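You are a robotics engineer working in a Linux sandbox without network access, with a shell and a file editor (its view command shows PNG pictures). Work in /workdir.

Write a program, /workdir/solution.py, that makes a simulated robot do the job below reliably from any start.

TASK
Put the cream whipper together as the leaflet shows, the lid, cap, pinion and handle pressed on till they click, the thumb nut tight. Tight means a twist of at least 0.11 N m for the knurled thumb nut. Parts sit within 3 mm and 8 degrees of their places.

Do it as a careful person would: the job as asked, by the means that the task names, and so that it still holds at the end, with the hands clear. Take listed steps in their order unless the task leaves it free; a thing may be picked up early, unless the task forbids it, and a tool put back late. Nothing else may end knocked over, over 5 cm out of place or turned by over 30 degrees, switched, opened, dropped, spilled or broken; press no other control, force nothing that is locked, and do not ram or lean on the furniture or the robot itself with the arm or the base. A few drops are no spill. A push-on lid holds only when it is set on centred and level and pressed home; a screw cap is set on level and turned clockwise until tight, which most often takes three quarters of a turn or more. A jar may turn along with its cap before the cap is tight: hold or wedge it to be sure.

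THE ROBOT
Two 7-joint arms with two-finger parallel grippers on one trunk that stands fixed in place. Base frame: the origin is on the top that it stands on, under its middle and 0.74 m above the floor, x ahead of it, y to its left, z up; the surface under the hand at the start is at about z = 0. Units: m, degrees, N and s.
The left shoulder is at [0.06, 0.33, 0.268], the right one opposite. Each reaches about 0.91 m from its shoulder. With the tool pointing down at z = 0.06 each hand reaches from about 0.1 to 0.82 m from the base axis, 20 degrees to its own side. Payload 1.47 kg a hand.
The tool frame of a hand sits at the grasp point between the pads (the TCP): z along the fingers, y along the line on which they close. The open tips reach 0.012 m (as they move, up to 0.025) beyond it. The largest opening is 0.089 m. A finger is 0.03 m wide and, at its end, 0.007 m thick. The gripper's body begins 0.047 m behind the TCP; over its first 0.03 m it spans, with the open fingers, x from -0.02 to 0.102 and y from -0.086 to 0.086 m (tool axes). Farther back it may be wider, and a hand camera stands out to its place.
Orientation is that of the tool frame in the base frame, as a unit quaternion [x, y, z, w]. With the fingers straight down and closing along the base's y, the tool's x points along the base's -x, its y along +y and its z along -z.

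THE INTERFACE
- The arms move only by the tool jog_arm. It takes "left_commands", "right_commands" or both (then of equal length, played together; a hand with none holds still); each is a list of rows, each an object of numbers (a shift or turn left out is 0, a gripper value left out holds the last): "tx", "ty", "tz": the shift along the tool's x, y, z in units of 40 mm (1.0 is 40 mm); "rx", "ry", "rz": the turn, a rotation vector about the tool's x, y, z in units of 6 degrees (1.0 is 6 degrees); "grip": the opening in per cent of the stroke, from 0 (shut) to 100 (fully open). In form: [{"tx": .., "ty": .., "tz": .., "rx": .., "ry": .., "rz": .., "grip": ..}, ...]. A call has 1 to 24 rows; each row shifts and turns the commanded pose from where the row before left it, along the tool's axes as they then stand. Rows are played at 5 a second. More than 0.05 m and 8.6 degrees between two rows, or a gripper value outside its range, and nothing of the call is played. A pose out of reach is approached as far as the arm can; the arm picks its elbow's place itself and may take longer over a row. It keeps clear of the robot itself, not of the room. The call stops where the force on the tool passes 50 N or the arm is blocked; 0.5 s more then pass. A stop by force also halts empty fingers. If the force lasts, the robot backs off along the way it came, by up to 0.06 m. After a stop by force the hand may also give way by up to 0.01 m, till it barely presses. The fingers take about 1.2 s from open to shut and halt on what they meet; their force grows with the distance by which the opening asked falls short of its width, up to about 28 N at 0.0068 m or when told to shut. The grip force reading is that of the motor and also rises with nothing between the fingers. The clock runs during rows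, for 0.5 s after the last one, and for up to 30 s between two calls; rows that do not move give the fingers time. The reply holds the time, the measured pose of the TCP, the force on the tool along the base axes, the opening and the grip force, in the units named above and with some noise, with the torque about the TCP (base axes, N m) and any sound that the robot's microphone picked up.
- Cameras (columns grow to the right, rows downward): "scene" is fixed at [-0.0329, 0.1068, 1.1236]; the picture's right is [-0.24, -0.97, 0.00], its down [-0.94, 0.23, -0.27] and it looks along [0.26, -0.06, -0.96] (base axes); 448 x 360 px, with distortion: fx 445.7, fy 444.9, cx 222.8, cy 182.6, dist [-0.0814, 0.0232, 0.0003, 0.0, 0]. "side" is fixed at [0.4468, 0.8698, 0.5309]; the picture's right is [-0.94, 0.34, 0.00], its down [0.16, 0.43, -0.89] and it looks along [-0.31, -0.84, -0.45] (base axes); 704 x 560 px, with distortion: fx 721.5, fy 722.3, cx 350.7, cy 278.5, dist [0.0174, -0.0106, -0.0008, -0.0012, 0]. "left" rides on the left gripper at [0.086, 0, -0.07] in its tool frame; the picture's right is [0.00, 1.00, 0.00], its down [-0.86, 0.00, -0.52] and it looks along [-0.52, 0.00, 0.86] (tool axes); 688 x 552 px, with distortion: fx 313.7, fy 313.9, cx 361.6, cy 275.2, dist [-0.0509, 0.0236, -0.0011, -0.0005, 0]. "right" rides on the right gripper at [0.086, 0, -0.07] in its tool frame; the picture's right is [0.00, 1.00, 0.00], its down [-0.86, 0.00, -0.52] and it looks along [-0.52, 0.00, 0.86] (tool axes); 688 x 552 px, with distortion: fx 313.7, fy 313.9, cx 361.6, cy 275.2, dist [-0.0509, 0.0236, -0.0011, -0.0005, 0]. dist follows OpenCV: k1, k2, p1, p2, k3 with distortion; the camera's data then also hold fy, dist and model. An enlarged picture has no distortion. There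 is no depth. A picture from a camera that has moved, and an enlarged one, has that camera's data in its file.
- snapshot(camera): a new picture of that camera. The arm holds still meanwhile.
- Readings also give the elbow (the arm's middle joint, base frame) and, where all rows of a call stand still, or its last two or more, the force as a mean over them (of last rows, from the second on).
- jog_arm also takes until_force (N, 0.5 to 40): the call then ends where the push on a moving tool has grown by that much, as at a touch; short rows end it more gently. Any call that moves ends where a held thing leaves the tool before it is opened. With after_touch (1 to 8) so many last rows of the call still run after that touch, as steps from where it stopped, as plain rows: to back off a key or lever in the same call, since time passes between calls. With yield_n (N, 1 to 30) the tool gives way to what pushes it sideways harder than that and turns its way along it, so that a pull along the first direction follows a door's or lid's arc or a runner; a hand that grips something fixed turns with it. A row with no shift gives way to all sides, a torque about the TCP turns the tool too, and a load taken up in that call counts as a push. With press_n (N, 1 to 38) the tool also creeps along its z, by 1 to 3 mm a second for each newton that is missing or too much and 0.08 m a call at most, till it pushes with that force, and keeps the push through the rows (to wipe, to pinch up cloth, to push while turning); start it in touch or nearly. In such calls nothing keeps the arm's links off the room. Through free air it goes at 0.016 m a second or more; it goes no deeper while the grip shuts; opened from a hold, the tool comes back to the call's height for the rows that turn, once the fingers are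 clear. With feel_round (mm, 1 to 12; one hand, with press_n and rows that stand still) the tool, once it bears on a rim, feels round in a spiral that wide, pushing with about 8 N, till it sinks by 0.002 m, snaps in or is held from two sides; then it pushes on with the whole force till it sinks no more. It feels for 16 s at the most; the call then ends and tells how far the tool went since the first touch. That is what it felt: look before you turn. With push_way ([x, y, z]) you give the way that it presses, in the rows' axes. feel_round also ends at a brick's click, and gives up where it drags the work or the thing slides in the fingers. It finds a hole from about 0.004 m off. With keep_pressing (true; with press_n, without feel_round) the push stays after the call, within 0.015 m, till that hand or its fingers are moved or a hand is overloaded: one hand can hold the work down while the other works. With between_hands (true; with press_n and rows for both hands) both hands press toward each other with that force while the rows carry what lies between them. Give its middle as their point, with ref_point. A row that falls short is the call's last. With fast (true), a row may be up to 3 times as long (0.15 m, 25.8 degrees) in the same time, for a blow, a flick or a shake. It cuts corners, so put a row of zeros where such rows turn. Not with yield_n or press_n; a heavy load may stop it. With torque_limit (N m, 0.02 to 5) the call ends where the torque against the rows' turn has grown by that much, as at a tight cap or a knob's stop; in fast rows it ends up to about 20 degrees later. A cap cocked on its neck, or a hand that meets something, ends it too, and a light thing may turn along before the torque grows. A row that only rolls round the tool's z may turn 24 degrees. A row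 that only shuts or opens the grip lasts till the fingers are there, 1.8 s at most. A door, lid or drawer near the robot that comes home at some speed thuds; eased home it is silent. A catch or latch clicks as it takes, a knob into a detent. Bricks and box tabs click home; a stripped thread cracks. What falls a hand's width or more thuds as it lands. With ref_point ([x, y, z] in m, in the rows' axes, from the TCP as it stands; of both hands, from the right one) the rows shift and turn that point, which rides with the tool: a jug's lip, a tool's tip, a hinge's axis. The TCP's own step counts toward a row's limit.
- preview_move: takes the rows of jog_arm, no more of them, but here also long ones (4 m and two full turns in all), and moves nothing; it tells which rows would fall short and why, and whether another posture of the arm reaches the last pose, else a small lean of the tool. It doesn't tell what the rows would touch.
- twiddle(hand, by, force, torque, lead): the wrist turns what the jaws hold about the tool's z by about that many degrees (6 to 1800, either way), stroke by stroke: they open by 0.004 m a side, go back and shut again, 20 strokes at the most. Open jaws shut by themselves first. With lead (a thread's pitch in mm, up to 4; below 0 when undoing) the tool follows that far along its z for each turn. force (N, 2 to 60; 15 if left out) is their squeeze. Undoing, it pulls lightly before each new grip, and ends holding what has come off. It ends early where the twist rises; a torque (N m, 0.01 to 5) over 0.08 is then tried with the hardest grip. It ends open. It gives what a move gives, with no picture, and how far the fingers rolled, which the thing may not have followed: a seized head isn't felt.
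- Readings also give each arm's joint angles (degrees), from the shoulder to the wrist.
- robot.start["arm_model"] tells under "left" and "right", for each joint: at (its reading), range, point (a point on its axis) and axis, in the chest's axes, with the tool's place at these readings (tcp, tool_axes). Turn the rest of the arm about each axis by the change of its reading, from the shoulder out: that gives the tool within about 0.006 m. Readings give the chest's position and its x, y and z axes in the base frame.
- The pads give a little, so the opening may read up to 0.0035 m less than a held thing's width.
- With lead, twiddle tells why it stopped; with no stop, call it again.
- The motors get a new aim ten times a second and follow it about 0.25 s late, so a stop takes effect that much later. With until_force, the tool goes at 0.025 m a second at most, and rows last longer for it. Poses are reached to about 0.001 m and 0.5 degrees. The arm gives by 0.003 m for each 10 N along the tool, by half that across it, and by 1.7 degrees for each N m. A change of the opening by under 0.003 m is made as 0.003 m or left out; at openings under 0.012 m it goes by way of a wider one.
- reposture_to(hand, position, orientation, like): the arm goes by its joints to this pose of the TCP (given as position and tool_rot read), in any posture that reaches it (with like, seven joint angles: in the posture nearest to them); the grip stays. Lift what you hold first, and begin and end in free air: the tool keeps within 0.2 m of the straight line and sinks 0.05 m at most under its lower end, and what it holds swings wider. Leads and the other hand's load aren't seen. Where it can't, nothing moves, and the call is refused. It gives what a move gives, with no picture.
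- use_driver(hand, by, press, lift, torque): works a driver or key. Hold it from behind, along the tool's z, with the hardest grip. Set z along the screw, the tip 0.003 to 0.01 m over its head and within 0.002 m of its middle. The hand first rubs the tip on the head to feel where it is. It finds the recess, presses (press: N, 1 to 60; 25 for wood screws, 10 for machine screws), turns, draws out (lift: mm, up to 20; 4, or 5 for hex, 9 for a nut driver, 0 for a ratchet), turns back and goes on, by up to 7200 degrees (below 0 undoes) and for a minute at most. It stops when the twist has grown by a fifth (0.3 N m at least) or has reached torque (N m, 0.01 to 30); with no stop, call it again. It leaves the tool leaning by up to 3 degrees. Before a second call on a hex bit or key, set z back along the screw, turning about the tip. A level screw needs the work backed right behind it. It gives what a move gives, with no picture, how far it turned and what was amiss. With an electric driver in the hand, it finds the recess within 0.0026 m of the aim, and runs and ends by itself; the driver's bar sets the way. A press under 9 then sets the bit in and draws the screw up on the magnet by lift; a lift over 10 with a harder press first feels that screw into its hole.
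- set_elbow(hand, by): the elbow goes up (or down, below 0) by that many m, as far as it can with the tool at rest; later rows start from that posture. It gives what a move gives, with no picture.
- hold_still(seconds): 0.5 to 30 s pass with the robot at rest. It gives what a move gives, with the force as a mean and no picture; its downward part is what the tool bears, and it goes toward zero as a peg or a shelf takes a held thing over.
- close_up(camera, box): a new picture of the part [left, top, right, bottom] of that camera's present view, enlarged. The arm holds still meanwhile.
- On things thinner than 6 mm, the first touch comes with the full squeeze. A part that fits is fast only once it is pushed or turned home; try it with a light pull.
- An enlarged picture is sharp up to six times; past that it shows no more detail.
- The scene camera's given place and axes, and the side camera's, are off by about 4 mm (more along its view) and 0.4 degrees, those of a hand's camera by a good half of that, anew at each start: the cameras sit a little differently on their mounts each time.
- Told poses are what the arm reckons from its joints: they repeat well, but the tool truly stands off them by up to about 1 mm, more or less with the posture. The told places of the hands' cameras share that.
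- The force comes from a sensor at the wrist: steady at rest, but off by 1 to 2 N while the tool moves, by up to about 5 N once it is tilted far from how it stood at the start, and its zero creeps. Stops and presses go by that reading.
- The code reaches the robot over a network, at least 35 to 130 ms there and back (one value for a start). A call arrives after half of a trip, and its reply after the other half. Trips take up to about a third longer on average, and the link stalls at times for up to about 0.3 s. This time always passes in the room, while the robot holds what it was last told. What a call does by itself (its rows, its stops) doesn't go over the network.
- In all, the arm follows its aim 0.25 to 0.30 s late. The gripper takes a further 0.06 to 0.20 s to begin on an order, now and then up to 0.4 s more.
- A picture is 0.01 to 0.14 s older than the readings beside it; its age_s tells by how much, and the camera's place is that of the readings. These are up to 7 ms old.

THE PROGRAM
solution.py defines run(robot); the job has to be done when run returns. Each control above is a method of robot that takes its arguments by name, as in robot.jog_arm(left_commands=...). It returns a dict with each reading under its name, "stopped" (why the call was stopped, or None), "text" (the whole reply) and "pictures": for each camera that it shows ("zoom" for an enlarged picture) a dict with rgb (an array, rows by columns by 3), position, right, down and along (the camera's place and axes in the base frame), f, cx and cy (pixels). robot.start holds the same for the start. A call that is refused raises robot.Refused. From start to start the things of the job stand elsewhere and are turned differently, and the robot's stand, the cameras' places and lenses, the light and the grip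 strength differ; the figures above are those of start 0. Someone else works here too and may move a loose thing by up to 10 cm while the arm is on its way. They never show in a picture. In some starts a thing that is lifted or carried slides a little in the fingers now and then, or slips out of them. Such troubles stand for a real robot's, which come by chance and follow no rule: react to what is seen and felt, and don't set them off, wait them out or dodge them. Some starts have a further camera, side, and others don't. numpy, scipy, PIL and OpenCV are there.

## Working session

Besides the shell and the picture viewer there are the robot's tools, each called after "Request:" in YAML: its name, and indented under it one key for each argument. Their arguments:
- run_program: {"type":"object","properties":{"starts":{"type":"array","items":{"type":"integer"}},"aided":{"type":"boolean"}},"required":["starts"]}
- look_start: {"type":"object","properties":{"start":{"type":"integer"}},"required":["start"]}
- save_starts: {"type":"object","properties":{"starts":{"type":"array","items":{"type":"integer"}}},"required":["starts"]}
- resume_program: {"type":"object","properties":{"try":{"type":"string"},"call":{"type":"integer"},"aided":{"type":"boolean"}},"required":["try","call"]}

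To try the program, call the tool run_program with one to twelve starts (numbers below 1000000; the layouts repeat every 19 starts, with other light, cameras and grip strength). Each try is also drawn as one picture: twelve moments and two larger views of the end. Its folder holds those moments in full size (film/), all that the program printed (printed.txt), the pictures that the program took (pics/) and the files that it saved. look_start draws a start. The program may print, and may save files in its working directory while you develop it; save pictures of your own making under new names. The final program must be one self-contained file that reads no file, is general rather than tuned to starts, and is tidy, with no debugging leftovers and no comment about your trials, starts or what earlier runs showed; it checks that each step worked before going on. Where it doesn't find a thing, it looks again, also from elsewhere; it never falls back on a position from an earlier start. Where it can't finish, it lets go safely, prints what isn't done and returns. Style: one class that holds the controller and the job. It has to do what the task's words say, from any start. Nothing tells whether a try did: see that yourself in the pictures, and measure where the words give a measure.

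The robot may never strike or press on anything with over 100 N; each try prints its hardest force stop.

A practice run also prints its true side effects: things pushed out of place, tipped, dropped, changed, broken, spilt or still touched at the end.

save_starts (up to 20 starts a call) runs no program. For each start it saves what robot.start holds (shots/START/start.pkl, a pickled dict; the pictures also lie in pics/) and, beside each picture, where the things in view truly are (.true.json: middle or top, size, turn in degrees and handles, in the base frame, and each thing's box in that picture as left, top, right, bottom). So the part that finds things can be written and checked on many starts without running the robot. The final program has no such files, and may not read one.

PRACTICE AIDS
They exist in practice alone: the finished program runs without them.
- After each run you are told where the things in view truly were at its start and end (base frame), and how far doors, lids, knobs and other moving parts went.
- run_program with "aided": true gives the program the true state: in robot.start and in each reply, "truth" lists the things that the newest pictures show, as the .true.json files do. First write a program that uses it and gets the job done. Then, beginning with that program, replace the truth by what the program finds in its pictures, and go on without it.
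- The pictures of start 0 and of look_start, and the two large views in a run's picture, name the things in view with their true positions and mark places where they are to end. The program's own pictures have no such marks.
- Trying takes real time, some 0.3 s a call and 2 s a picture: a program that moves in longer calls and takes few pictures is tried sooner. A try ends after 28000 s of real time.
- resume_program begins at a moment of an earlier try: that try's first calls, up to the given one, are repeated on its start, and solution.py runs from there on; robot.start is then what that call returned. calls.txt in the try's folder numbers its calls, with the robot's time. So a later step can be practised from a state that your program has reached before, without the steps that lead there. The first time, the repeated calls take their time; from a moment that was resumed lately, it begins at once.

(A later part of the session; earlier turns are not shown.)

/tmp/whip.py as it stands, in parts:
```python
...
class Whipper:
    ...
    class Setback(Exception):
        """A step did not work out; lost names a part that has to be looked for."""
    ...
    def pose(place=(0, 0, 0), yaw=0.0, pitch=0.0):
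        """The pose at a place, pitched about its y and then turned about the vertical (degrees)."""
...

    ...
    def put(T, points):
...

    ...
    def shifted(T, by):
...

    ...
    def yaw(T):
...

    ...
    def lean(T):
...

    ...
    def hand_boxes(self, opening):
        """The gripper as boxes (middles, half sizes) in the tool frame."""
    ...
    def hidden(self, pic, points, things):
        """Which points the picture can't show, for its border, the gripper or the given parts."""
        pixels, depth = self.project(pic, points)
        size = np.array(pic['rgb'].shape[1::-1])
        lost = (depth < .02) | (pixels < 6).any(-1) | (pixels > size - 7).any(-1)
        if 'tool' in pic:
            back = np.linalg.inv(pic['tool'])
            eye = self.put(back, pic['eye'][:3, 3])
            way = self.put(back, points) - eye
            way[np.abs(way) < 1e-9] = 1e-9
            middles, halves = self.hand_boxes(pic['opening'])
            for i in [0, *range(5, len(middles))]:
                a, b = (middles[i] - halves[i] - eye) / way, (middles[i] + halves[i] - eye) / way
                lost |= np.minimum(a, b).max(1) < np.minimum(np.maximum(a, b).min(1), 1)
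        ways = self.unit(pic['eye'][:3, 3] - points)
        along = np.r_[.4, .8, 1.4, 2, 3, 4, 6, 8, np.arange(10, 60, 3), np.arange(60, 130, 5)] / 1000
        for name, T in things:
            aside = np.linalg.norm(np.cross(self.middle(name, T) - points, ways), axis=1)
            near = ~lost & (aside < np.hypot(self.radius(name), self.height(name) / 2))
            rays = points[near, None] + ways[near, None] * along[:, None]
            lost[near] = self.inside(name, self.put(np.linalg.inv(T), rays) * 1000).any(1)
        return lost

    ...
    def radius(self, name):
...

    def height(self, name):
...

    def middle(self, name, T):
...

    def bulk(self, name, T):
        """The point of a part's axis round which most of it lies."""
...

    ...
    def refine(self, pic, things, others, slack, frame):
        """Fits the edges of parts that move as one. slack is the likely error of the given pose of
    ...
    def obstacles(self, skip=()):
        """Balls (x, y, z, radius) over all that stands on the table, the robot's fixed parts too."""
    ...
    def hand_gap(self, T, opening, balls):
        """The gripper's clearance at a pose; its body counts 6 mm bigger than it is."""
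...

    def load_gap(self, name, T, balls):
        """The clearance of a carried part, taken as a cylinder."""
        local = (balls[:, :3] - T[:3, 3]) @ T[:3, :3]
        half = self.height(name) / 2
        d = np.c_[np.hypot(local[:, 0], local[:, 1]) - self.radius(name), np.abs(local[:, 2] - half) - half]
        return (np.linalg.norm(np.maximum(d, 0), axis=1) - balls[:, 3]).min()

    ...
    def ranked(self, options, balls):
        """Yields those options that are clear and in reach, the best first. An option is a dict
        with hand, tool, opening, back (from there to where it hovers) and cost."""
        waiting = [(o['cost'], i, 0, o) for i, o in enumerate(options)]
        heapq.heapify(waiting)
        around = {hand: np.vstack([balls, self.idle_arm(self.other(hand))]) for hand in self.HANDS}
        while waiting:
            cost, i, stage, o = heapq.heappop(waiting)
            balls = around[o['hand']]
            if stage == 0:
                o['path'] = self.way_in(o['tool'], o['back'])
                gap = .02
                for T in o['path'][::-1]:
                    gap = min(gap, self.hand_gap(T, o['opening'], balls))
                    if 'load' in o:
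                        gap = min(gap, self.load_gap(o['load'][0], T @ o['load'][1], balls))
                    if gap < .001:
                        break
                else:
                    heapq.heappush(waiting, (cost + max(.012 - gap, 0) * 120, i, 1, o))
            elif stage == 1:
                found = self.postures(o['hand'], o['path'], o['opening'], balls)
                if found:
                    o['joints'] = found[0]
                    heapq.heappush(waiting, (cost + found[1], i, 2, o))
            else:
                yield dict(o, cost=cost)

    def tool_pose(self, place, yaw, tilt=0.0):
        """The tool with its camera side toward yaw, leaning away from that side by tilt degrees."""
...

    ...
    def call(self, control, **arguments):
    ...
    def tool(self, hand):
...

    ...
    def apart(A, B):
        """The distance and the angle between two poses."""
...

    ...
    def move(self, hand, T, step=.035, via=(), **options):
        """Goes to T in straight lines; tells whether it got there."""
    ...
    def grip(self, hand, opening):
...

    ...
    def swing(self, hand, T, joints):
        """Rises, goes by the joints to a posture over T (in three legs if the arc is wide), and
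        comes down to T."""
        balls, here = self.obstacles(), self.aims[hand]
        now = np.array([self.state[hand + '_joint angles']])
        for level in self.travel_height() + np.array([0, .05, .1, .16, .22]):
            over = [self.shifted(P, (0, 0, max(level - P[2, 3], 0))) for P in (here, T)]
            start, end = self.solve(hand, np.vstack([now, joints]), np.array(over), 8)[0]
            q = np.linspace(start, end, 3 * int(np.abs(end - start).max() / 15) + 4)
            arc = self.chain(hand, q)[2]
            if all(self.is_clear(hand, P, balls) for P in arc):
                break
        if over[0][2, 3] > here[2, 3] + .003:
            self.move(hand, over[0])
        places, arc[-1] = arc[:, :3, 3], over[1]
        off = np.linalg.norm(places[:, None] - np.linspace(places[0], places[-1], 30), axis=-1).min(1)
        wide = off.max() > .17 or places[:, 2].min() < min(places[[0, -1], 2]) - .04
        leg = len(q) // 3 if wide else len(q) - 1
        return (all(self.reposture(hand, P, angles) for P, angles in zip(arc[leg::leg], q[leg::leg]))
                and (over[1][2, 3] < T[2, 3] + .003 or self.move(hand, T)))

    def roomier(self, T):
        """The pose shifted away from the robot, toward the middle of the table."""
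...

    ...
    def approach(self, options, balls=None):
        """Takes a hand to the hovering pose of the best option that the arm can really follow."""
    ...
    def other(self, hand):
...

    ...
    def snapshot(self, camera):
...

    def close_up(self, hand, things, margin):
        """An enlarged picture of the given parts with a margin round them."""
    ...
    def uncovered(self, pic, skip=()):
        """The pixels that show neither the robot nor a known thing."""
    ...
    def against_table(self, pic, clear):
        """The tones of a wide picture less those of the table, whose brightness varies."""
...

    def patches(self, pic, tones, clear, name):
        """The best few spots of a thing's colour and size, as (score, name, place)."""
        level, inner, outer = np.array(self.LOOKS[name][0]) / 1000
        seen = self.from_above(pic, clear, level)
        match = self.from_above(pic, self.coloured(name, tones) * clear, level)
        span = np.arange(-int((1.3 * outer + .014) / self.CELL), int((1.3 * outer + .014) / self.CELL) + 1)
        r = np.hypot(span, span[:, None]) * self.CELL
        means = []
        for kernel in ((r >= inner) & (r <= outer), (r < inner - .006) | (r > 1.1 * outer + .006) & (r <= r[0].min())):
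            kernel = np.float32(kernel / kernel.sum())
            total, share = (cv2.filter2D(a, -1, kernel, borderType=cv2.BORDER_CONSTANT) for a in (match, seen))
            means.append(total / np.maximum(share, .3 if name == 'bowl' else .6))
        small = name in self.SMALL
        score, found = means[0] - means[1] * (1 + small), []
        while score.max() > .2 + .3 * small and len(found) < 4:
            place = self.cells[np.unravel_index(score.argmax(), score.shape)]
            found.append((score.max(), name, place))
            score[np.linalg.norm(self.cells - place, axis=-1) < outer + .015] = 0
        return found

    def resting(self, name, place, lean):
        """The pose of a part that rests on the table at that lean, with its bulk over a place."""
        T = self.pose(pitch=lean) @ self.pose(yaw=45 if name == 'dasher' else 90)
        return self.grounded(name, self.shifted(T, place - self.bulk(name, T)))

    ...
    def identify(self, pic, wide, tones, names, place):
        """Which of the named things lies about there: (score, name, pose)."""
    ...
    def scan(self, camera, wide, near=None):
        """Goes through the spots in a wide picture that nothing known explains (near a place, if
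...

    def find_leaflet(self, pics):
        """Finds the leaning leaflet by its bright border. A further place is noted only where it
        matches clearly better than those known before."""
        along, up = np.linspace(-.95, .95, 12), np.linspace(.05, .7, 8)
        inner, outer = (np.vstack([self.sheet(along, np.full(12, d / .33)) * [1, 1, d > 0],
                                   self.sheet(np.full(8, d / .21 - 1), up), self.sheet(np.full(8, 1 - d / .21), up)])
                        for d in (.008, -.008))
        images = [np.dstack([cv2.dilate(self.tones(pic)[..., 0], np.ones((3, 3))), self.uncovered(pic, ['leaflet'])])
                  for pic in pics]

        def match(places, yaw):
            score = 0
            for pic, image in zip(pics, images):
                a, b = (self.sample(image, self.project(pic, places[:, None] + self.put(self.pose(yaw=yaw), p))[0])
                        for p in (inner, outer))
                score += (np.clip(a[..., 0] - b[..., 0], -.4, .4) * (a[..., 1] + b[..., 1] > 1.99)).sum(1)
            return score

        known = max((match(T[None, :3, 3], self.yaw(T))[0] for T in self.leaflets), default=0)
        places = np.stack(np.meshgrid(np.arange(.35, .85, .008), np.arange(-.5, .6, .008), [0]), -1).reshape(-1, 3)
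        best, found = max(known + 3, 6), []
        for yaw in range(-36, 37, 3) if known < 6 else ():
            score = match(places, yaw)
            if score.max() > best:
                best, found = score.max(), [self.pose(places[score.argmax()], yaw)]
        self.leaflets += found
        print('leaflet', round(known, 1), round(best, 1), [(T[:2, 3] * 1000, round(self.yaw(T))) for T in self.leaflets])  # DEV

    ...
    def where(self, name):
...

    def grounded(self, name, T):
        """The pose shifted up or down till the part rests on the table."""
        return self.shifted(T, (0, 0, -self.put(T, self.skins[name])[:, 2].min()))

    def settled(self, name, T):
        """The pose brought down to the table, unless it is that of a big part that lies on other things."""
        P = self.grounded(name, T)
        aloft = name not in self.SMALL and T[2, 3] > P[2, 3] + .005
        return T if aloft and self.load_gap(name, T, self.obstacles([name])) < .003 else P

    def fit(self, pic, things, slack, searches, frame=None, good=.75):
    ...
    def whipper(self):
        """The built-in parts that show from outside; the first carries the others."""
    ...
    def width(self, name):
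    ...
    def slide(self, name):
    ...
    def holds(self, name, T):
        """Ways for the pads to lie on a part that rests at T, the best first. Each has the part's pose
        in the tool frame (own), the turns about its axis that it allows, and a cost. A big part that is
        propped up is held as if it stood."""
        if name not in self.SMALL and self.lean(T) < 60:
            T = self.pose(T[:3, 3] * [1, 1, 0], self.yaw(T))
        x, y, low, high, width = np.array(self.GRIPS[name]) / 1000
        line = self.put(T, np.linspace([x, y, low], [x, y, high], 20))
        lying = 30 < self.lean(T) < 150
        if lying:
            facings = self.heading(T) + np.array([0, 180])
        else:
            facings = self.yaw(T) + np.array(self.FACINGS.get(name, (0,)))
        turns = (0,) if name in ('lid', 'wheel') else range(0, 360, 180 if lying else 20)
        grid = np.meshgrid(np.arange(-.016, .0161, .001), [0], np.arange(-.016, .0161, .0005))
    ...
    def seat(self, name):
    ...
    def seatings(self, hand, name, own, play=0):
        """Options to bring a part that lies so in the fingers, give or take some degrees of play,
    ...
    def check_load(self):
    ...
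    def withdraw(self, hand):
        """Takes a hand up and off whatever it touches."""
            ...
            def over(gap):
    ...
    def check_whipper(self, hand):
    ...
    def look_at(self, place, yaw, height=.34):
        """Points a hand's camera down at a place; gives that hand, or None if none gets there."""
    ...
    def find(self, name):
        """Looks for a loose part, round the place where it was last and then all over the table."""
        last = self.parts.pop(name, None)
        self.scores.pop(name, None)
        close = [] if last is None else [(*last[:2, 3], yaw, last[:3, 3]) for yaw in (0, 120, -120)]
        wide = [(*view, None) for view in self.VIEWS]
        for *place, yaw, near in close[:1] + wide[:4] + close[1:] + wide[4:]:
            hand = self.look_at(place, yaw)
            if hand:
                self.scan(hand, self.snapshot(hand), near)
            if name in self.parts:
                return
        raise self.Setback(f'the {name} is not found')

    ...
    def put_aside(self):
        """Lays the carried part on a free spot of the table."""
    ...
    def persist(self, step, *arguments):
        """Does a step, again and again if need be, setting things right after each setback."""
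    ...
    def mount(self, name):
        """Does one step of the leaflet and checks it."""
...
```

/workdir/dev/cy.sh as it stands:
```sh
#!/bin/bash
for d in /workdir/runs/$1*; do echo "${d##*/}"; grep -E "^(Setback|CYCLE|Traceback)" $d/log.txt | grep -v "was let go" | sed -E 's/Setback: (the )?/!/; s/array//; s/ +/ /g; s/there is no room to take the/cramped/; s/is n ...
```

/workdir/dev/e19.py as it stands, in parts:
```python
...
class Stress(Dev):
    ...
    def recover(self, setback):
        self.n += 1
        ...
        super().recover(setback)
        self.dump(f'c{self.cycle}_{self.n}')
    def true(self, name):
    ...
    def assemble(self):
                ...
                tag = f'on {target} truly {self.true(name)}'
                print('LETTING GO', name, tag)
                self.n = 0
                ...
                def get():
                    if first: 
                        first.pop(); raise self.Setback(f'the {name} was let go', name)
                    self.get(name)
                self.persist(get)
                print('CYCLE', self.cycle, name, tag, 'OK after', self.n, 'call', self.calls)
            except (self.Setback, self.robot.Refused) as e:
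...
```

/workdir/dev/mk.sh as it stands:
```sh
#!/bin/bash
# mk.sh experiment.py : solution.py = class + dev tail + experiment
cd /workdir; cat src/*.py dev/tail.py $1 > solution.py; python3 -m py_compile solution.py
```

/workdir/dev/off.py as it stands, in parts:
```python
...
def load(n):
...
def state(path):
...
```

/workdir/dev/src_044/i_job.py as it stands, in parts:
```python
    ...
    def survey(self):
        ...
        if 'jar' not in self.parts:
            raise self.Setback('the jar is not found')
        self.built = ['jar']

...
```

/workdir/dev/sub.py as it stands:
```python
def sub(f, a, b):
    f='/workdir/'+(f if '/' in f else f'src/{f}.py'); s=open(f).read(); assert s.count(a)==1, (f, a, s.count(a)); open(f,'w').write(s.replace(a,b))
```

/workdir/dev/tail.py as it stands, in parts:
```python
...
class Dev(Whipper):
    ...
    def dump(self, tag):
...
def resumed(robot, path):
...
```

```bash
cd /workdir; cat > /tmp/ed.py <<'E'
from sub import sub
# occlusion by parts far from the point
sub('c_fit', '''            aside = np.linalg.norm(np.cross(self.middle(name, T) - points, ways), axis=1)
            near = ~lost & (aside < np.hypot(self.radius(name), self.height(name) / 2))
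            rays = points[near, None] + ways[near, None] * along[:, None]
''', '''            toward, size = self.middle(name, T) - points, np.hypot(self.radius(name), self.height(name) / 2)
            near = ~lost & (np.linalg.norm(np.cross(toward, ways), axis=1) < size)
            start = np.maximum((toward * ways).sum(1) - size, 0)
            rays = points[near, None] + ways[near, None] * (start[near, None] + along)[..., None]
''')
# the wall
sub('d_plan', '''    def load_gap(self, name, T, balls):''', '''    def wall_gap(self, T):
        """The gripper's clearance from the wall behind the leaflet."""
        middles, halves = self.hand_boxes(self.STROKE)
        wall = self.leaflets[-1][0, 3] + .17 if self.leaflets else np.inf
        return wall - (self.put(T, middles)[:, 0] + halves @ np.abs(T[0, :3])).max()

    def load_gap(self, name, T, balls):''')
sub('d_plan', '''                    gap = min(gap, self.hand_gap(T, o['opening'], balls))
''', '''                    gap = min(gap, self.hand_gap(T, o['opening'], balls), self.wall_gap(T))
''')
sub('e_move', '''        """Rises, goes by the joints to a posture over T (in three legs if the arc is wide), and
        comes down to T."""''', '''        """Rises, goes by the joints to a posture over T (in three legs if the arc is wide, and not
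        at all if it comes near the wall), and comes down to T."""''')
sub('e_move', '''        places, arc[-1] = arc[:, :3, 3], over[1]
''', '''        if min(map(self.wall_gap, arc)) < min(.015, self.wall_gap(here) - .005):
            print('  wall in the way', hand, here[:3, 3], T[:3, 3], min(map(self.wall_gap, arc)))  # DEV
            return False
        places, arc[-1] = arc[:, :3, 3], over[1]
''')
# parts that have dropped onto the whipper
sub('f_look', '''    def grounded(self, name, T):
        """The pose shifted up or down till the part rests on the table."""
        return self.shifted(T, (0, 0, -self.put(T, self.skins[name])[:, 2].min()))

    def settled(self, name, T):
        """The pose brought down to the table, unless it is that of a big part that lies on other things."""
        P = self.grounded(name, T)
        aloft = name not in self.SMALL and T[2, 3] > P[2, 3] + .005
        return T if aloft and self.load_gap(name, T, self.obstacles([name])) < .003 else P
''', '''    def ground(self, name, place):
        """The height at which a loose part would rest at a place: on the table or on the whipper."""
        if name not in self.STEPS or not self.built or np.hypot(*(place - self.parts['jar'][:3, 3])[:2]) > .056:
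            return 0
        return {'dasher': .005, 'ring': .1, 'lid': .108}.get(name, .116)

    def grounded(self, name, T):
        """The pose shifted up or down till the part rests on the ground."""
        return self.shifted(T, (0, 0, self.ground(name, self.bulk(name, T)) - self.put(T, self.skins[name])[:, 2].min()))

    def settled(self, name, T):
        """The pose brought down to the ground, unless it is that of a big part that lies on other things."""
        P = self.grounded(name, T)
        aloft = name not in self.SMALL and (T[2, 3] > P[2, 3] + .005 or self.ground(name, self.bulk(name, T)))
        return T if aloft and self.load_gap(name, T, self.obstacles([name])) < .003 else P
''')
sub('f_find', '''    def patches(self, pic, tones, clear, name):
        """The best few spots of a thing's colour and size, as (score, name, place)."""
        level, inner, outer = np.array(self.LOOKS[name][0]) / 1000
''', '''    def patches(self, pic, tones, clear, name, ground=0):
        """The best few spots of a thing's colour and size, as (score, name, place)."""
        level, inner, outer = np.array(self.LOOKS[name][0]) / 1000 + [ground, 0, 0]
''')
sub('f_find', '''        """The pose of a part that rests on the table at that lean, with its bulk over a place."""''',
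 '''        """The pose of a part that rests at that lean, with its bulk over a place."""''')
sub('f_find', '''    def find_leaflet(self, pics):''', '''    def scan_whipper(self, camera, wide, name):
        """Notes a part that has dropped onto the whipper or into the jar, if a wide picture shows it."""
        tones = self.against_table(wide, self.uncovered(wide))
        clear = self.uncovered(wide, ('jar', 'dasher', 'ring', 'lid'))
        for *_, place in self.patches(wide, tones, clear, name, self.ground(name, self.parts['jar'][:3, 3])):
            if self.ground(name, place) and name not in self.parts:
                pic = self.close_up(camera, [(name, self.resting(name, place, 0))], .022)
                score, found, T = self.identify(pic, wide, tones, [name], place)
                print('on whipper', name, place, round(score, 2))  # DEV
                if found:
                    self.parts[name], self.scores[name] = T, score

    def find_leaflet(self, pics):''')
sub('g_grasp', '''            T = self.pose(T[:3, 3] * [1, 1, 0], self.yaw(T))
''', '''            T = self.pose(yaw=self.yaw(T))
        else:
            T = self.shifted(T, (0, 0, -self.ground(name, self.bulk(name, T))))
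''')
sub('i_job', '''        """Looks for a loose part, round the place where it was last and then all over the table."""
        last = self.parts.pop(name, None)
        self.scores.pop(name, None)
        close = [] if last is None else [(*last[:2, 3], yaw, last[:3, 3]) for yaw in (0, 120, -120)]
        wide = [(*view, None) for view in self.VIEWS]
        for *place, yaw, near in close[:1] + wide[:4] + close[1:] + wide[4:]:
            hand = self.look_at(place, yaw)
            if hand:
                self.scan(hand, self.snapshot(hand), near)
            if name in self.parts:
                return
''', '''        """Looks for a loose part: round the place where it was last, all over the table and on the whipper."""
        last, jar = self.parts.pop(name, None), self.parts['jar']
        self.scores.pop(name, None)
        close = [(*T[:2, 3], yaw, functools.partial(self.scan, near=T[:3, 3]))
                 for T in [last] if last is not None for yaw in (0, 120, -120)]
        on_top = [(*jar[:2, 3], yaw, functools.partial(self.scan_whipper, name=name)) for yaw in (0, 120, -120)]
        wide = [(*view, self.scan) for view in self.VIEWS]
        for *place, yaw, scan in close[:1] + wide[:4] + on_top + close[1:] + wide[4:]:
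            hand = self.look_at(place, yaw)
            if hand:
                scan(hand, self.snapshot(hand))
            if name in self.parts:
                return
''')
E
. dev/env; python3 /tmp/ed.py
cat > dev/t_occ.py <<'E'
from off import *
w=state('044_start301/state_end')
for k in (125,126,127,128,129,130):
    p=load(f'runs/044_start301/k{k}_whipper_lid.png'); th=[(n,np.array(T)) for n,T in p['things']]; ot=[(n,np.array(T)) for n,T in p['others']]
    print(k, round(p['share'],2), round(w.refine(p,th,ot,[5,5,.5,.1,.1,8],np.eye(3))[1],2))
E
python3 dev/t_occ.py
```

```text
125 0.46 0.54
126 0.31 0.37
127 0.38 0.59
128 0.28 0.44
129 0.39 0.54
130 0.28 0.45
```

```bash
cd /workdir; . dev/env; python3 dev/ov.py v/a.png 2 1 runs/044_start301/k125_whipper_lid.png runs/044_start301/k126_whipper_lid.png; python3 -c "
import json;p=json.load(open('runs/044_start301/k125_whipper_lid.json'));print([n for n,_ in p['others']],[n for n,_ in p['things']])"
```

```text
['handle', 'jar', 'nut', 'dasher', 'wheel'] ['lid', 'ring', 'cap', 'pinion', 'spacer']
```

View /workdir/v/a.png

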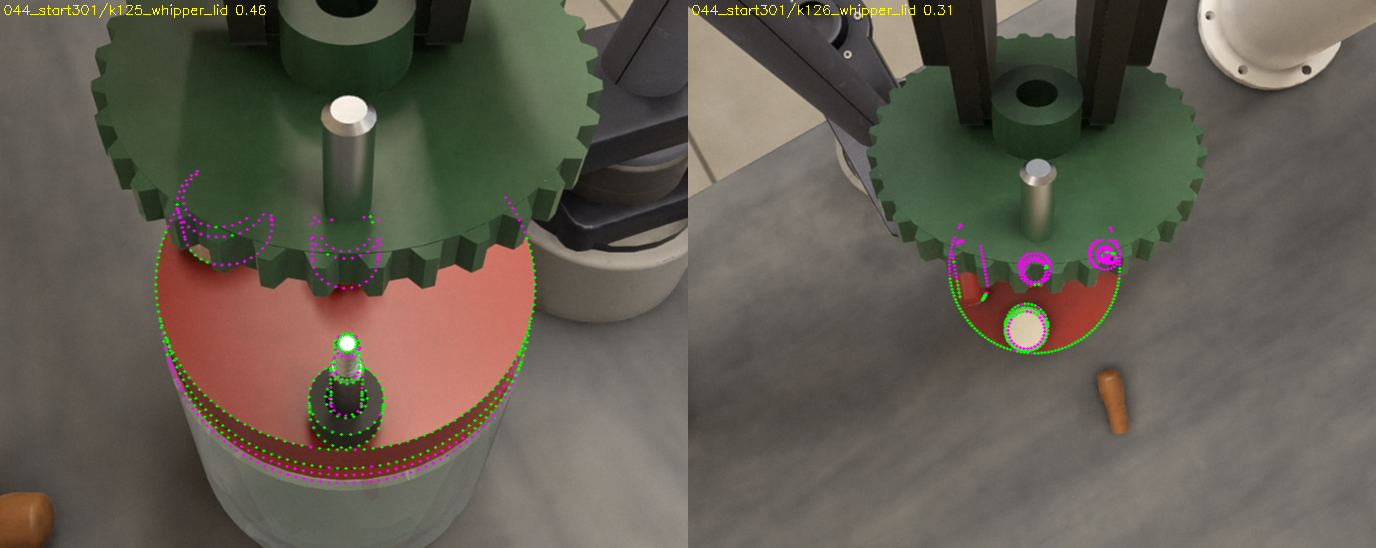

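```bash
cd /workdir; cat > /tmp/ed.py <<'E'
from sub import sub
sub('a_head', '''    CLEAR = ('jar',)
''', '''    # Turned pieces that hide things but have no edges to go by.
    TEETH = {'wheel': [(0, 0, ((18, 0), (38, 0), (38, 6), (18, 6)))]}
    CLEAR = ('jar',)
''')
sub('b_geom', '''        for x, y, profile in self.TURNED[name][name in self.CLEAR:]:
''', '''        for x, y, profile in self.TURNED[name][name in self.CLEAR:] + self.TEETH.get(name, []):
''')
sub('c_fit', '''            toward, size = self.middle(name, T) - points, np.hypot(self.radius(name), self.height(name) / 2)
''', '''            toward, size = self.middle(name, T) - points, np.hypot(self.radius(name), self.height(name) / 2) + .004
''')
sub('f_look', '''        """Measures anew the parts that are put together so far, as one thing."""
''', '''        """Measures anew the parts that are put together so far, as one thing. A weaker match will do
        where it bears out the last place."""
''')
sub('f_look', '''        found = share > (.47 if 'lid' in self.built else .38)
''', '''        found = share > (.47 if 'lid' in self.built else .38) - .09 * (self.apart(T, things[0][1])[0] < .002)
''')
sub('i_job', '''                return
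        raise self.Setback('the jar is not found', 'jar')
''', '''                return
        if self.held:
            self.put_aside()
        raise self.Setback('the jar is not found', 'jar')
''')
E
. dev/env; python3 /tmp/ed.py; python3 dev/t_occ.py
cat > dev/e22.py <<'E'
# practice only: I let go of each part over the whipper, and see whether the job still gets done
class Stress(Dev):
    def true(self, name):
        for c in ('scene', self.active):
            t = [t for t in self.call('snapshot', camera=c)['truth'] if t['name'].split()[-1] == name]
            if t: return (np.array(t[0]['centre']) - self.parts['jar'][:3, 3]) * 1000, t[0]['tilt']
    def recover(self, setback):
        self.n += 1
        if self.n > 3 and 'not found' in str(setback): raise setback
        super().recover(setback)
        self.dump(f'c{self.cycle}_{self.n}')
    def line_up(self):
        hand, name, _ = self.held
        if self.todo:
            self.todo -= 1
            o = self.approach(self.seatings(hand, name, self.held[2]))
            if o:
                self.check_load(); self.check_whipper(hand)
                goal = self.seat(name) @ self.pose(yaw=o['turn'])
                a, r = self.rng.uniform(0, 6.28), self.rng.choice([.001, .003, .006, .015])
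                low = self.shifted(goal, (r * np.cos(a), r * np.sin(a), self.slide(name) + self.rng.uniform(.01, .04))) @ np.linalg.inv(self.held[2])
                if name == 'dasher': low = self.shifted(goal, (min(r, .004) * np.cos(a), min(r, .004) * np.sin(a), self.rng.uniform(.03, .11))) @ np.linalg.inv(self.held[2])
                self.move(hand, low, .005, until_force=5)
                self.parts[name], self.held = self.where(name), None
                self.grip(hand, self.width(name) + .012)
                self.withdraw(hand)
                self.tag += f' r{r * 1000:.0f} truly {self.true(name)}'
                print('LETTING GO', name, self.tag)
                self.n = 0
                raise self.Setback(f'the {name} was let go', name)
        return super().line_up()
    def assemble(self):
        self.cycle = self.n = 0
        self.persist(self.survey)
        for hand in (self.active, self.other(self.active)):
            self.persist(self.calibrate, hand)
        self.rng = np.random.default_rng(int(self.parts['jar'][0, 3] * 1e6))
        self.TRIES = 10
        for name in self.STEPS:
            self.cycle += 1; self.n = 0; self.tag = ''; self.todo = 1
            self.dump(name)
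            try:
                self.persist(self.mount, name)
                print('CYCLE', self.cycle, name, self.tag, 'OK after', self.n, 'call', self.calls)
            except (self.Setback, self.robot.Refused) as e:
                print('CYCLE', self.cycle, name, self.tag, 'FAILED', e, 'call', self.calls)
                if name in ('dasher', 'ring', 'lid', 'wheel'): break
                if self.held: self.put_aside()
                self.failures, self.misses, self.cramped, self.nudges, self.unclear, self.placed = [], 0, 0, [], 0, None
def run(robot):
    w = Stress(robot)
    w.assemble()
    w.dump('end')
E
dev/mk.sh dev/e22.py
```

```text
125 0.46 0.65
126 0.31 0.76
127 0.38 0.81
128 0.28 0.81
129 0.39 0.8
130 0.28 0.96
```

Request:
run_program:
  starts: [310,311,312,313]
  aided: true

```text
start 310: the program ran to its end; ended at 1469 s after 717 calls; force stops 0; side effects: none; picture: runs/047_start310/film.png
truly, at the start (base frame, m): whipper jar middle [0.363, -0.069, 0.055], turned -165.0 degrees; wooden dasher middle [0.35, 0.146, 0.062], turned -98.0 degrees; rubber sealing ring middle [0.209, 0.47, 0.004], turned -44.0 degrees; black spacer middle [0.259, 0.196, 0.005], turned 165.0 degrees; crank wheel middle [0.223, -0.409, 0.012], turned 125.0 degrees; whipper lid middle [0.181, -0.011, 0.028], turned 162.0 degrees; strainer cap middle [0.222, -0.279, 0.009], turned -55.0 degrees; brass pinion middle [0.481, 0.351, 0.01], turned -159.0 degrees; knurled thumb nut middle [0.241, -0.164, 0.008], turned 168.0 degrees; crank handle middle [0.159, 0.114, 0.009], turned -168.0 degrees; whipper leaflet middle [0.58, -0.042, 0.133], turned -84.0 degrees; cream pancheon middle [0.632, -0.46, 0.04], turned -90.0 degrees
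truly, at the end (base frame, m): whipper jar middle [0.363, -0.069, 0.055], turned -165.0 degrees; wooden dasher middle [0.363, -0.069, 0.071], turned -11.0 degrees; rubber sealing ring middle [0.364, -0.07, 0.098], turned 141.0 degrees; black spacer middle [0.259, 0.196, 0.005], turned 165.0 degrees; crank wheel middle [0.223, -0.409, 0.012], turned 125.0 degrees; whipper lid middle [0.353, 0.08, 0.025], turned -128.0 degrees; strainer cap middle [0.222, -0.279, 0.009], turned -55.0 degrees; brass pinion middle [0.481, 0.351, 0.01], turned -159.0 degrees; knurled thumb nut middle [0.241, -0.164, 0.008], turned 168.0 degrees; crank handle middle [0.159, 0.114, 0.009], turned -168.0 degrees; whipper leaflet middle [0.58, -0.042, 0.133], turned -84.0 degrees

start 311: the program ran to its end; ended at 672 s after 403 calls; force stops 0; side effects: none; picture: runs/047_start311/film.png
truly, at the start (base frame, m): whipper jar middle [0.237, 0.138, 0.055], turned 66.0 degrees; wooden dasher middle [0.415, 0.139, 0.062], turned 79.0 degrees; rubber sealing ring middle [0.439, 0.37, 0.004], turned -76.0 degrees; black spacer middle [0.458, 0.008, 0.005], turned -3.0 degrees; crank wheel middle [0.3, -0.333, 0.012], turned -108.0 degrees; whipper lid middle [0.287, -0.096, 0.028], turned 93.0 degrees; strainer cap middle [0.398, -0.116, 0.009], turned 158.0 degrees; brass pinion middle [0.257, 0.298, 0.01], turned -14.0 degrees; knurled thumb nut middle [0.228, -0.218, 0.008], turned -37.0 degrees; crank handle middle [0.378, 0.516, 0.009], turned 16.0 degrees; whipper leaflet middle [0.672, 0.252, 0.133], turned -100.0 degrees; cream pancheon middle [0.682, -0.36, 0.04], turned -90.0 degrees
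truly, at the end (base frame, m): whipper jar middle [0.237, 0.138, 0.055], turned 66.0 degrees; wooden dasher middle [0.24, 0.134, 0.071], turned -15.0 degrees; rubber sealing ring middle [0.25, 0.106, 0.092], turned -150.0 degrees; black spacer middle [0.458, 0.008, 0.005], turned -3.0 degrees; crank wheel middle [0.3, -0.333, 0.012], turned -108.0 degrees; whipper lid middle [0.287, -0.096, 0.028], turned 93.0 degrees; strainer cap middle [0.398, -0.116, 0.009], turned 158.0 degrees; brass pinion middle [0.257, 0.298, 0.01], turned -14.0 degrees; knurled thumb nut middle [0.228, -0.218, 0.008], turned -37.0 degrees; crank handle middle [0.378, 0.516, 0.009], turned 16.0 degrees; whipper leaflet middle [0.672, 0.252, 0.133], turned -100.0 degrees

start 312: the program ran to its end; ended at 1231 s after 794 calls; force stops 0; side effects: none; picture: runs/047_start312/film.png
truly, at the start (base frame, m): whipper jar middle [0.284, -0.006, 0.055], turned -44.0 degrees; wooden dasher middle [0.398, 0.198, 0.062], turned -161.0 degrees; rubber sealing ring middle [0.45, 0.383, 0.004], turned -99.0 degrees; black spacer middle [0.492, -0.295, 0.005], turned -62.0 degrees; crank wheel middle [0.367, -0.367, 0.012], turned 160.0 degrees; whipper lid middle [0.333, -0.195, 0.028], turned -14.0 degrees; strainer cap middle [0.485, -0.028, 0.009], turned 151.0 degrees; brass pinion middle [0.225, 0.259, 0.01], turned 97.0 degrees; knurled thumb nut middle [0.208, -0.186, 0.008], turned 2.0 degrees; crank handle middle [0.247, 0.155, 0.009], turned 133.0 degrees; whipper leaflet middle [0.66, 0.184, 0.133], turned -93.0 degrees
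truly, at the end (base frame, m): whipper jar middle [0.297, -0.017, 0.055], turned -35.0 degrees; wooden dasher middle [0.297, -0.016, 0.071], turned 135.0 degrees; rubber sealing ring middle [0.296, -0.016, 0.098], turned 136.0 degrees; black spacer middle [0.332, -0.046, 0.121], turned 18.0 degrees; crank wheel middle [0.332, -0.32, 0.007], turned 88.0 degrees; whipper lid middle [0.297, -0.017, 0.13], turned -40.0 degrees; strainer cap middle [0.265, -0.037, 0.125], turned -153.0 degrees; brass pinion middle [0.297, -0.016, 0.131], turned 142.0 degrees; knurled thumb nut middle [0.208, -0.186, 0.008], turned 2.0 degrees; crank handle middle [0.245, 0.159, 0.009], turned 108.0 degrees; whipper leaflet middle [0.66, 0.184, 0.133], turned -93.0 degrees

start 313: the program ran to its end; ended at 627 s after 435 calls; force stops 0; side effects: dairy lid is still touched; picture: runs/047_start313/film.png
truly, at the start (base frame, m): whipper jar middle [0.334, -0.041, 0.055], turned -6.0 degrees; wooden dasher middle [0.123, 0.202, 0.062], turned 166.0 degrees; rubber sealing ring middle [0.274, 0.218, 0.004], turned 129.0 degrees; black spacer middle [0.449, -0.089, 0.005], turned -61.0 degrees; crank wheel middle [0.23, -0.412, 0.012], turned 66.0 degrees; whipper lid middle [0.336, -0.233, 0.028], turned -35.0 degrees; strainer cap middle [0.387, -0.446, 0.009], turned 111.0 degrees; brass pinion middle [0.276, 0.058, 0.01], turned -35.0 degrees; knurled thumb nut middle [0.355, -0.37, 0.008], turned 175.0 degrees; crank handle middle [0.476, 0.009, 0.009], turned 5.0 degrees; whipper leaflet middle [0.647, -0.045, 0.133], turned -86.0 degrees
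truly, at the end (base frame, m): whipper jar middle [0.334, -0.041, 0.055], turned -6.0 degrees; wooden dasher middle [0.334, -0.041, 0.071], turned -175.0 degrees; rubber sealing ring middle [0.334, -0.042, 0.098], turned 89.0 degrees; black spacer middle [0.449, -0.089, 0.005], turned -61.0 degrees; crank wheel middle [0.23, -0.412, 0.012], turned 66.0 degrees; whipper lid middle [0.465, 0.014, 0.025], turned 125.0 degrees; strainer cap middle [0.387, -0.446, 0.009], turned 111.0 degrees; brass pinion middle [0.276, 0.058, 0.01], turned -35.0 degrees; knurled thumb nut middle [0.355, -0.37, 0.008], turned 175.0 degrees; crank handle middle [0.476, 0.009, 0.009], turned 5.0 degrees; whipper leaflet middle [0.655, -0.044, 0.133], turned -87.0 degrees
```

```bash
cd /workdir; dev/cy.sh 047; grep -c "wall in" runs/047*/log.txt
```

```text
047_start310
1 dasher r6 truly (([-0.21, 1.34, 71.07]), 0) OK after 1 call 134 :: 
2 ring r15 truly (([-114.95, -66.54, 3.66]), 180) OK after 1 call 197 :: 
3 lid r15 truly (([ 0.01, 152.48, 33.88]), 149) FAILED the lid does not rest properly call 717 ::  3x!lid gone. !lid is not in its place. !lid does not rest properly. 2x!lid gone. !lid is not in its place. !lid does not rest properly.
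047_start311
1 dasher r15 truly (([-0.19, 0.3 , 71.13]), 0) OK after 1 call 153 ::  !dasher gone.
2 ring r6 truly (([ 13.26, -30.77, 91.84]), 58) FAILED the ring is not found call 403 ::  9x!ring is not found.
047_start312
1 dasher r3 truly (([ 0.17, 0.71, 71.03]), 0) OK after 1 call 132 :: 
2 ring OK after 2 call 219 ::  2x!ring slip.
3 lid r3 truly (([ -0.18, 0.17, 131.94]), 0) OK after 2 call 272 ::  !jar gone.
4 cap r15 truly (([ 9.16, -32.62, 125.39]), 180) OK after 1 call 427 :: 
5 pinion r3 truly (([ 1.83, -0.18, 131.91]), 0) OK after 1 call 498 ::  !pinion slip.
6 spacer r1 truly (([ 35.58, -29.8 , 120.76]), 0) OK after 1 call 531 :: 
7 wheel r15 truly (([ 35.74, -303.83, 7.07]), 169) FAILED the wheel is not found call 794 ::  9x!wheel is not found.
047_start313
1 dasher r1 truly (([-1.07, -0.54, 71.05]), 0) OK after 1 call 134 :: 
2 ring r3 truly (([ -0.26, 0.61, 107.05]), 9) OK after 1 call 212 :: 
3 lid r15 truly (([130.71, 54.73, 24.93]), 139) FAILED the left hand does not get to the lid call 435 ::  !jar gone. !lid is not in its place. !jar gone. !lid is not in its place. !jar gone. !lid is not in its place. !left hand does not get to the lid. !right hand does not get to the lid. !left hand does not get to the lid
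runs/047_start310/log.txt:0
runs/047_start311/log.txt:0
runs/047_start312/log.txt:0
runs/047_start313/log.txt:0
```

```bash
cd /workdir; . dev/env; awk '/LETTING GO ring/,/CYCLE 2/' runs/047_start311/log.txt | grep -E "on whipper|identify_ring|Setback|seated" | cut -c1-150 | head -24; echo; awk '/LETTING GO lid/,/CYCLE 3/' runs/047_start313/log.txt | grep -E "_lid s|Setback|gripped|TRUTH" | cut -c1-170 | head -24
```

```text
Setback: the ring was let go.
k077_seated_ring s36 at [236.94 136.21  92.81] lean 0.6 yaw 30.0 ERR [-13.05  30.25   4.06] tilt 58
  seated off [-0.26 -0.48 -1.22] yaw -60.01271971358824
k079_identify_ring s37 at [238.43 138.5   98.73] lean 0.0 yaw 90.0
k080_identify_ring s35 at [240.01 125.05 119.31] lean 21.7 yaw -50.0
k081_identify_ring s33 at [247.65 115.76 135.42] lean 38.6 yaw -21.0
k082_identify_ring s28 at [255.3  114.06 146.22] lean 55.1 yaw 40.0
k083_identify_ring s49 at [214.87 142.86 153.85] lean 71.4 yaw -90.0
k084_identify_ring s22 at [194.66 119.74 156.81] lean 80.9 yaw -50.5
k091_identify_ring s15 at [250.37  77.79 100.25] lean 0.0 yaw 90.0
k092_identify_ring s13 at [256.59  84.9  119.67] lean 17.8 yaw 89.9
k093_identify_ring s15 at [243.3   96.79 136.73] lean 41.0 yaw 30.0
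k094_identify_ring s31 at [239.58 114.18 144.98] lean 54.7 yaw 20.0
k095_identify_ring s23 at [231.31 106.27 153.98] lean 72.2 yaw -149.9
k096_identify_ring s30 at [263.28  95.8  156.94] lean 81.6 yaw 0.0
on whipper ring [0.26 0.09 0.  ] 0
k097_identify_ring s34 at [239.98 122.88 100.93] lean 0.0 yaw 90.0
k098_identify_ring s33 at [236.53 128.48 119.78] lean 15.3 yaw -29.0
k099_identify_ring s29 at [242.48 123.58 135.57] lean 38.9 yaw 8.9
k100_identify_ring s37 at [250.69 107.48 146.64] lean 53.9 yaw -160.0
k101_identify_ring s23 at [259.46 110.71 153.46] lean 71.2 yaw 20.0
k102_identify_ring s21 at [276.77  99.68 156.67] lean 82.4 yaw 19.9
on whipper ring [0.26 0.09 0.  ] 0
k103_identify_ring s37 at [238.35 131.15 100.11] lean 0.0 yaw 90.0

Setback: the lid was let go.
Setback: the jar is not where it was.
k104_seated_lid s41 at [332.92 -40.89  90.51] lean 0.6 yaw 88.5 ERR [-132.84  -55.07   92.9 ] tilt 139
k106_seated_lid s42 at [333.22 -40.82  90.37] lean 0.4 yaw 88.5 ERR [-132.58  -54.83   92.77] tilt 139
k108_seated_lid s32 at [332.73 -39.39  99.85] lean 2.0 yaw 88.8 ERR [-134.2   -53.37  102.24] tilt 139
Setback: the lid is not in its place.
Setback: the jar is not where it was.
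k113_seated_lid s36 at [333.52 -41.05  92.37] lean 2.0 yaw 85.7 ERR [-133.43  -54.91   94.75] tilt 139
k115_seated_lid s35 at [333.46 -41.    92.01] lean 2.0 yaw 86.1 ERR [-133.47  -54.76   94.39] tilt 139
k117_seated_lid s37 at [333.85 -41.1   92.32] lean 2.5 yaw 87.4 ERR [-133.34  -54.86   94.7 ] tilt 139
Setback: the lid is not in its place.
Setback: the jar is not where it was.
k122_seated_lid s47 at [333.13 -41.03  89.47] lean 1.7 yaw 86.9 ERR [-133.58  -54.68   91.86] tilt 139
k124_seated_lid s32 at [332.87 -39.74  95.53] lean 1.8 yaw 86.5 ERR [-133.98  -53.49   97.92] tilt 139
k126_seated_lid s37 at [333.53 -41.18  91.56] lean 1.3 yaw 87.2 ERR [-132.98  -54.87   93.96] tilt 139
Setback: the lid is not in its place.
k128_seated_lid s49 at [334.38 -40.99  93.19] lean 1.7 yaw 90.2 ERR [-131.42  -55.76   95.58] tilt 139
k129_identify_lid s36 at [471.01  14.15  -5.29] lean 0.0 yaw 115.5
k130_identify_lid s22 at [465.27   7.69  -1.  ] lean 0.0 yaw 178.8
k134_identify_lid s31 at [466.45   8.39   0.07] lean 0.0 yaw 93.7
k136_identify_lid s42 at [469.69  19.42  -3.76] lean 0.0 yaw 147.4
Setback: the left hand does not get to the lid.
Setback: the right hand does not get to the lid.
Setback: the left hand does not get to the lid.
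```

```bash
cd /workdir; cat > /tmp/ed.py <<'E'
from sub import sub
sub('h_handle', '''        if share < .52 or np.hypot(*off[:2]) > .0027 or self.lean(T) > (7 if self.fast else 4):
''', '''        if share < .52 or np.hypot(*off[:2]) > .0027 or off[2] < -.006 or self.lean(T) > (7 if self.fast else 4):
''')
E
. dev/env; python3 /tmp/ed.py; sed -n '148,156p' runs/044_start306/calls.txt
cat > dev/e21.py <<'E'
def run(robot):
    w = resumed(robot, '044_start306/state_ring'); w.calls = 0
    for h in w.HANDS: w.aims[h] = w.tool(h)
    w.active = 'left'; w.parts['ring'] = w.pose((.0325, .16, .12))
    first = [1]
    def step():
        if first: first.pop(); raise w.Setback('slipped', 'ring')
        w.mount('ring')
    w.TRIES = 6
    w.persist(step)
    w.dump('end')
    w.look_at((.25, -.5), -90); w.active = 'left'
    T = w.pose((.25, -.5, 0), -90) @ w.tool_pose((-.08, 0, .34), 0, 28)
    print(w.approach([dict(hand='left', tool=T, opening=w.STROKE, back=np.zeros(3), cost=0)]) is not None, w.tool('left')[:3, 3])
    print(w.look_at((.42, -.15), 90))
E
dev/mk.sh dev/e21.py
```

```text
148 207.8 s reposture_to
149 209.6 s reposture_to
150 209.7 s preview_move
151 210.5 s jog_arm
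152 210.5 s close_up
153 210.8 s close_up
154 214.1 s jog_arm
155 215.3 s jog_arm
156 216.7 s jog_arm
```

Request:
resume_program:
  try: "044_start306"
  call: 152
  aided: true

```text
start 306: the program crashed; ended at 234 s after 20 calls; force stops 0; side effects: none; picture: runs/048_start306/film.png
truly, at the start (base frame, m): whipper jar middle [0.033, 0.16, 0.055], turned 58.0 degrees; wooden dasher middle [0.223, 0.346, 0.062], turned 103.0 degrees; rubber sealing ring middle [0.27, 0.519, 0.004], turned 100.0 degrees; black spacer middle [0.339, 0.03, 0.005], turned -170.0 degrees; crank wheel middle [0.195, -0.239, 0.012], turned 166.0 degrees; whipper lid middle [0.292, 0.125, 0.028], turned -6.0 degrees; strainer cap middle [0.118, -0.074, 0.009], turned 126.0 degrees; brass pinion middle [0.086, 0.427, 0.01], turned 97.0 degrees; knurled thumb nut middle [0.168, 0.151, 0.008], turned 111.0 degrees; crank handle middle [0.204, 0.229, 0.009], turned -177.0 degrees; whipper leaflet middle [0.512, 0.164, 0.133], turned -91.0 degrees
truly, at the end (base frame, m): whipper jar middle [0.032, 0.16, 0.055], turned 58.0 degrees; wooden dasher middle [0.032, 0.16, 0.071], turned 10.0 degrees; rubber sealing ring middle [0.032, 0.159, 0.098], turned -38.0 degrees; black spacer middle [0.339, 0.03, 0.005], turned -170.0 degrees; crank wheel middle [0.195, -0.239, 0.012], turned 166.0 degrees; whipper lid middle [0.292, 0.125, 0.028], turned -6.0 degrees; strainer cap middle [0.118, -0.074, 0.009], turned 126.0 degrees; brass pinion middle [0.086, 0.427, 0.01], turned 97.0 degrees; knurled thumb nut middle [0.168, 0.151, 0.008], turned 111.0 degrees; crank handle middle [0.204, 0.229, 0.009], turned -177.0 degrees; cream pancheon middle [0.532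, -0.36, 0.04], turned -90.0 degrees
Traceback (most recent call last):
  File "solution.py", line 2046, in run
    print(w.look_at((.42, -.15), 90))
          ~~~~~~~~~^^^^^^^^^^^^^^^^^
  File "solution.py", line 1792, in look_at
    return (self.approach(options) or {}).get('hand')
            ~~~~~~~~~~~~~^^^^^^^^^
  File "solution.py", line 853, in approach
    self.park(self.other(hand))
    ~~~~~~~~~^^^^^^^^^^^^^^^^^^
  File "solution.py", line 841, in park
    raise self.Setback(f'the {hand} arm does not get out of the way')
<run_path>.Whipper.Setback: the left arm does not get out of the way
```

```bash
cd /workdir; cat runs/048_start306/log.txt | grep -v -E "still there|^spot|  -> " | cut -c1-200 | head -70; cat runs/048_start306/printed.txt | tail
```

```text
Setback: slipped.
   TRUTH ring [270. 519.   4.] -> [ 32. 159.  98.] tilt 0 call 1
k056_whipper_jar s55 at [ 32.43 158.7   -0.36] lean 0.0 yaw 90.0 ERR [ 0.42 -1.32 -1.46] tilt 0
k057_seated_ring s89 at [ 32.4  157.92  93.99] lean 0.2 yaw 0.0 ERR [ 0.4  -1.08 -0.76] tilt 0
  seated off [-0.02 -0.75  0.15] yaw -89.9998682184325
k058_whipper_jar s55 at [ 32.44 158.61  -0.38] lean 0.0 yaw 90.0 ERR [ 0.42 -1.41 -1.48] tilt 0
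k059_seated_ring s89 at [ 32.38 157.82  93.99] lean 0.2 yaw 0.0 ERR [ 0.39 -1.17 -0.76] tilt 0
  seated off [-0.03 -0.76  0.17] yaw -89.9998428319122
== dump end call 11 t 222.2 cpu 2
REFUSED 12 reposture_to [136. -39.   5. 142. -14.  98. 141.] {'hand': 'left', 'position': array([-0.11, -0.04,  0.35]), 'like': array([115.58,  -8.68,   3.52, 105.74,  -6.9 ,  88.41,  87.99]), 'orient
True [ 0.25 -0.42  0.34]
  wall in the way left [ 0.25 -0.42  0.34] [0.17 0.75 0.33] -0.11683907473486177
  wall in the way left [ 0.31 -0.29  0.34] [0.17 0.75 0.33] -0.04707746648879951
  wall in the way left [ 0.31 -0.29  0.34] [0.24 0.62 0.33] -0.00013288495178798154
          ~~~~~~~~~^^^^^^^^^^^^^^^^^
  File "solution.py", line 1792, in look_at
    return (self.approach(options) or {}).get('hand')
            ~~~~~~~~~~~~~^^^^^^^^^
  File "solution.py", line 853, in approach
    self.park(self.other(hand))
    ~~~~~~~~~^^^^^^^^^^^^^^^^^^
  File "solution.py", line 841, in park
    raise self.Setback(f'the {hand} arm does not get out of the way')
<run_path>.Whipper.Setback: the left arm does not get out of the way
```

```bash
cd /workdir; cat > /tmp/ed.py <<'E'
from sub import sub
sub('e_move', '''        self.move(hand, self.roomier(self.aims[hand]))
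        return self.swing(hand, T, joints) or self.swing(hand, self.roomier(T), joints) and self.move(hand, T)
''', '''        for _ in range(3):
            self.move(hand, self.roomier(self.aims[hand]))
            if self.swing(hand, T, joints) or self.swing(hand, self.roomier(T), joints) and self.move(hand, T):
                return True
        return False
''')
E
. dev/env; python3 /tmp/ed.py; dev/mk.sh dev/e21.py
```

```text
(no output)
```

Request:
resume_program:
  try: "044_start306"
  call: 156
  aided: true

```text
start 306: the program ran to its end; ended at 254 s after 27 calls; force stops 0; side effects: none; picture: runs/049_start306/film.png
truly, at the start (base frame, m): whipper jar middle [0.033, 0.16, 0.055], turned 58.0 degrees; wooden dasher middle [0.223, 0.346, 0.062], turned 103.0 degrees; rubber sealing ring middle [0.27, 0.519, 0.004], turned 100.0 degrees; black spacer middle [0.339, 0.03, 0.005], turned -170.0 degrees; crank wheel middle [0.195, -0.239, 0.012], turned 166.0 degrees; whipper lid middle [0.292, 0.125, 0.028], turned -6.0 degrees; strainer cap middle [0.118, -0.074, 0.009], turned 126.0 degrees; brass pinion middle [0.086, 0.427, 0.01], turned 97.0 degrees; knurled thumb nut middle [0.168, 0.151, 0.008], turned 111.0 degrees; crank handle middle [0.204, 0.229, 0.009], turned -177.0 degrees; whipper leaflet middle [0.512, 0.164, 0.133], turned -91.0 degrees
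truly, at the end (base frame, m): whipper jar middle [0.032, 0.16, 0.055], turned 58.0 degrees; wooden dasher middle [0.032, 0.16, 0.071], turned 10.0 degrees; rubber sealing ring middle [0.032, 0.159, 0.098], turned -40.0 degrees; black spacer middle [0.339, 0.03, 0.005], turned -170.0 degrees; crank wheel middle [0.195, -0.239, 0.012], turned 166.0 degrees; whipper lid middle [0.292, 0.125, 0.028], turned -6.0 degrees; strainer cap middle [0.118, -0.074, 0.009], turned 126.0 degrees; knurled thumb nut middle [0.168, 0.151, 0.008], turned 111.0 degrees; crank handle middle [0.204, 0.229, 0.009], turned -177.0 degrees; cream pancheon middle [0.532, -0.36, 0.04], turned -90.0 degrees
```

```bash
cd /workdir; cat runs/049_start306/log.txt | grep -v -E "still there|^spot|  -> " | cut -c1-200 | head -70; cat runs/049_start306/printed.txt | tail
```

```text
Setback: slipped.
   TRUTH ring [270. 519.   4.] -> [ 32. 159.  98.] tilt 0 call 1
k056_whipper_jar s52 at [ 32.37 159.04  -0.29] lean 0.0 yaw 90.0 ERR [ 0.36 -0.98 -1.39] tilt 0
k057_seated_ring s88 at [ 32.04 158.66  94.19] lean 0.2 yaw -0.0 ERR [ 0.05 -0.35 -0.56] tilt 0
  seated off [-0.32 -0.35  0.29] yaw -90.00011017077317
k058_whipper_jar s52 at [ 32.38 159.02  -0.3 ] lean 0.0 yaw 90.0 ERR [ 0.37 -1.   -1.4 ] tilt 0
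k059_seated_ring s88 at [ 32.04 158.65  94.2 ] lean 0.3 yaw -0.0 ERR [ 0.06 -0.35 -0.55] tilt 0
  seated off [-0.32 -0.34  0.3 ] yaw -90.00021108282576
== dump end call 10 t 227.4 cpu 2
REFUSED 11 reposture_to [137. -39.   5. 142. -15.  98. 141.] {'hand': 'left', 'position': array([-0.11, -0.04,  0.35]), 'like': array([115.62,  -8.68,   3.48, 105.74,  -6.91,  88.42,  88.02]), 'orient
True [ 0.25 -0.42  0.34]
  wall in the way left [ 0.25 -0.42  0.34] [0.17 0.75 0.33] -0.11716505518300613
  wall in the way left [ 0.31 -0.29  0.34] [0.17 0.75 0.33] -0.0470977774600736
  wall in the way left [ 0.31 -0.29  0.34] [0.24 0.62 0.33] -6.381544364486569e-05
  wall in the way left [ 0.33 -0.18  0.34] [0.17 0.75 0.33] 0.007066947247481803
right
```

```bash
cd /workdir; sed -e 's/self.rng.choice(\[.001, .003, .006, .015\])/self.rng.uniform(.003, .007)/; s/self.rng.uniform(.01, .04)/self.rng.uniform(.004, .02)/; s/self.todo = 1/self.todo = 0 if name == "dasher" else 1 + (name == "ring")/' dev/e22.py > dev/e23.py; diff dev/e22.py dev/e23.py | grep -c '^>'; dev/mk.sh dev/e23.py
```

```text
3
```

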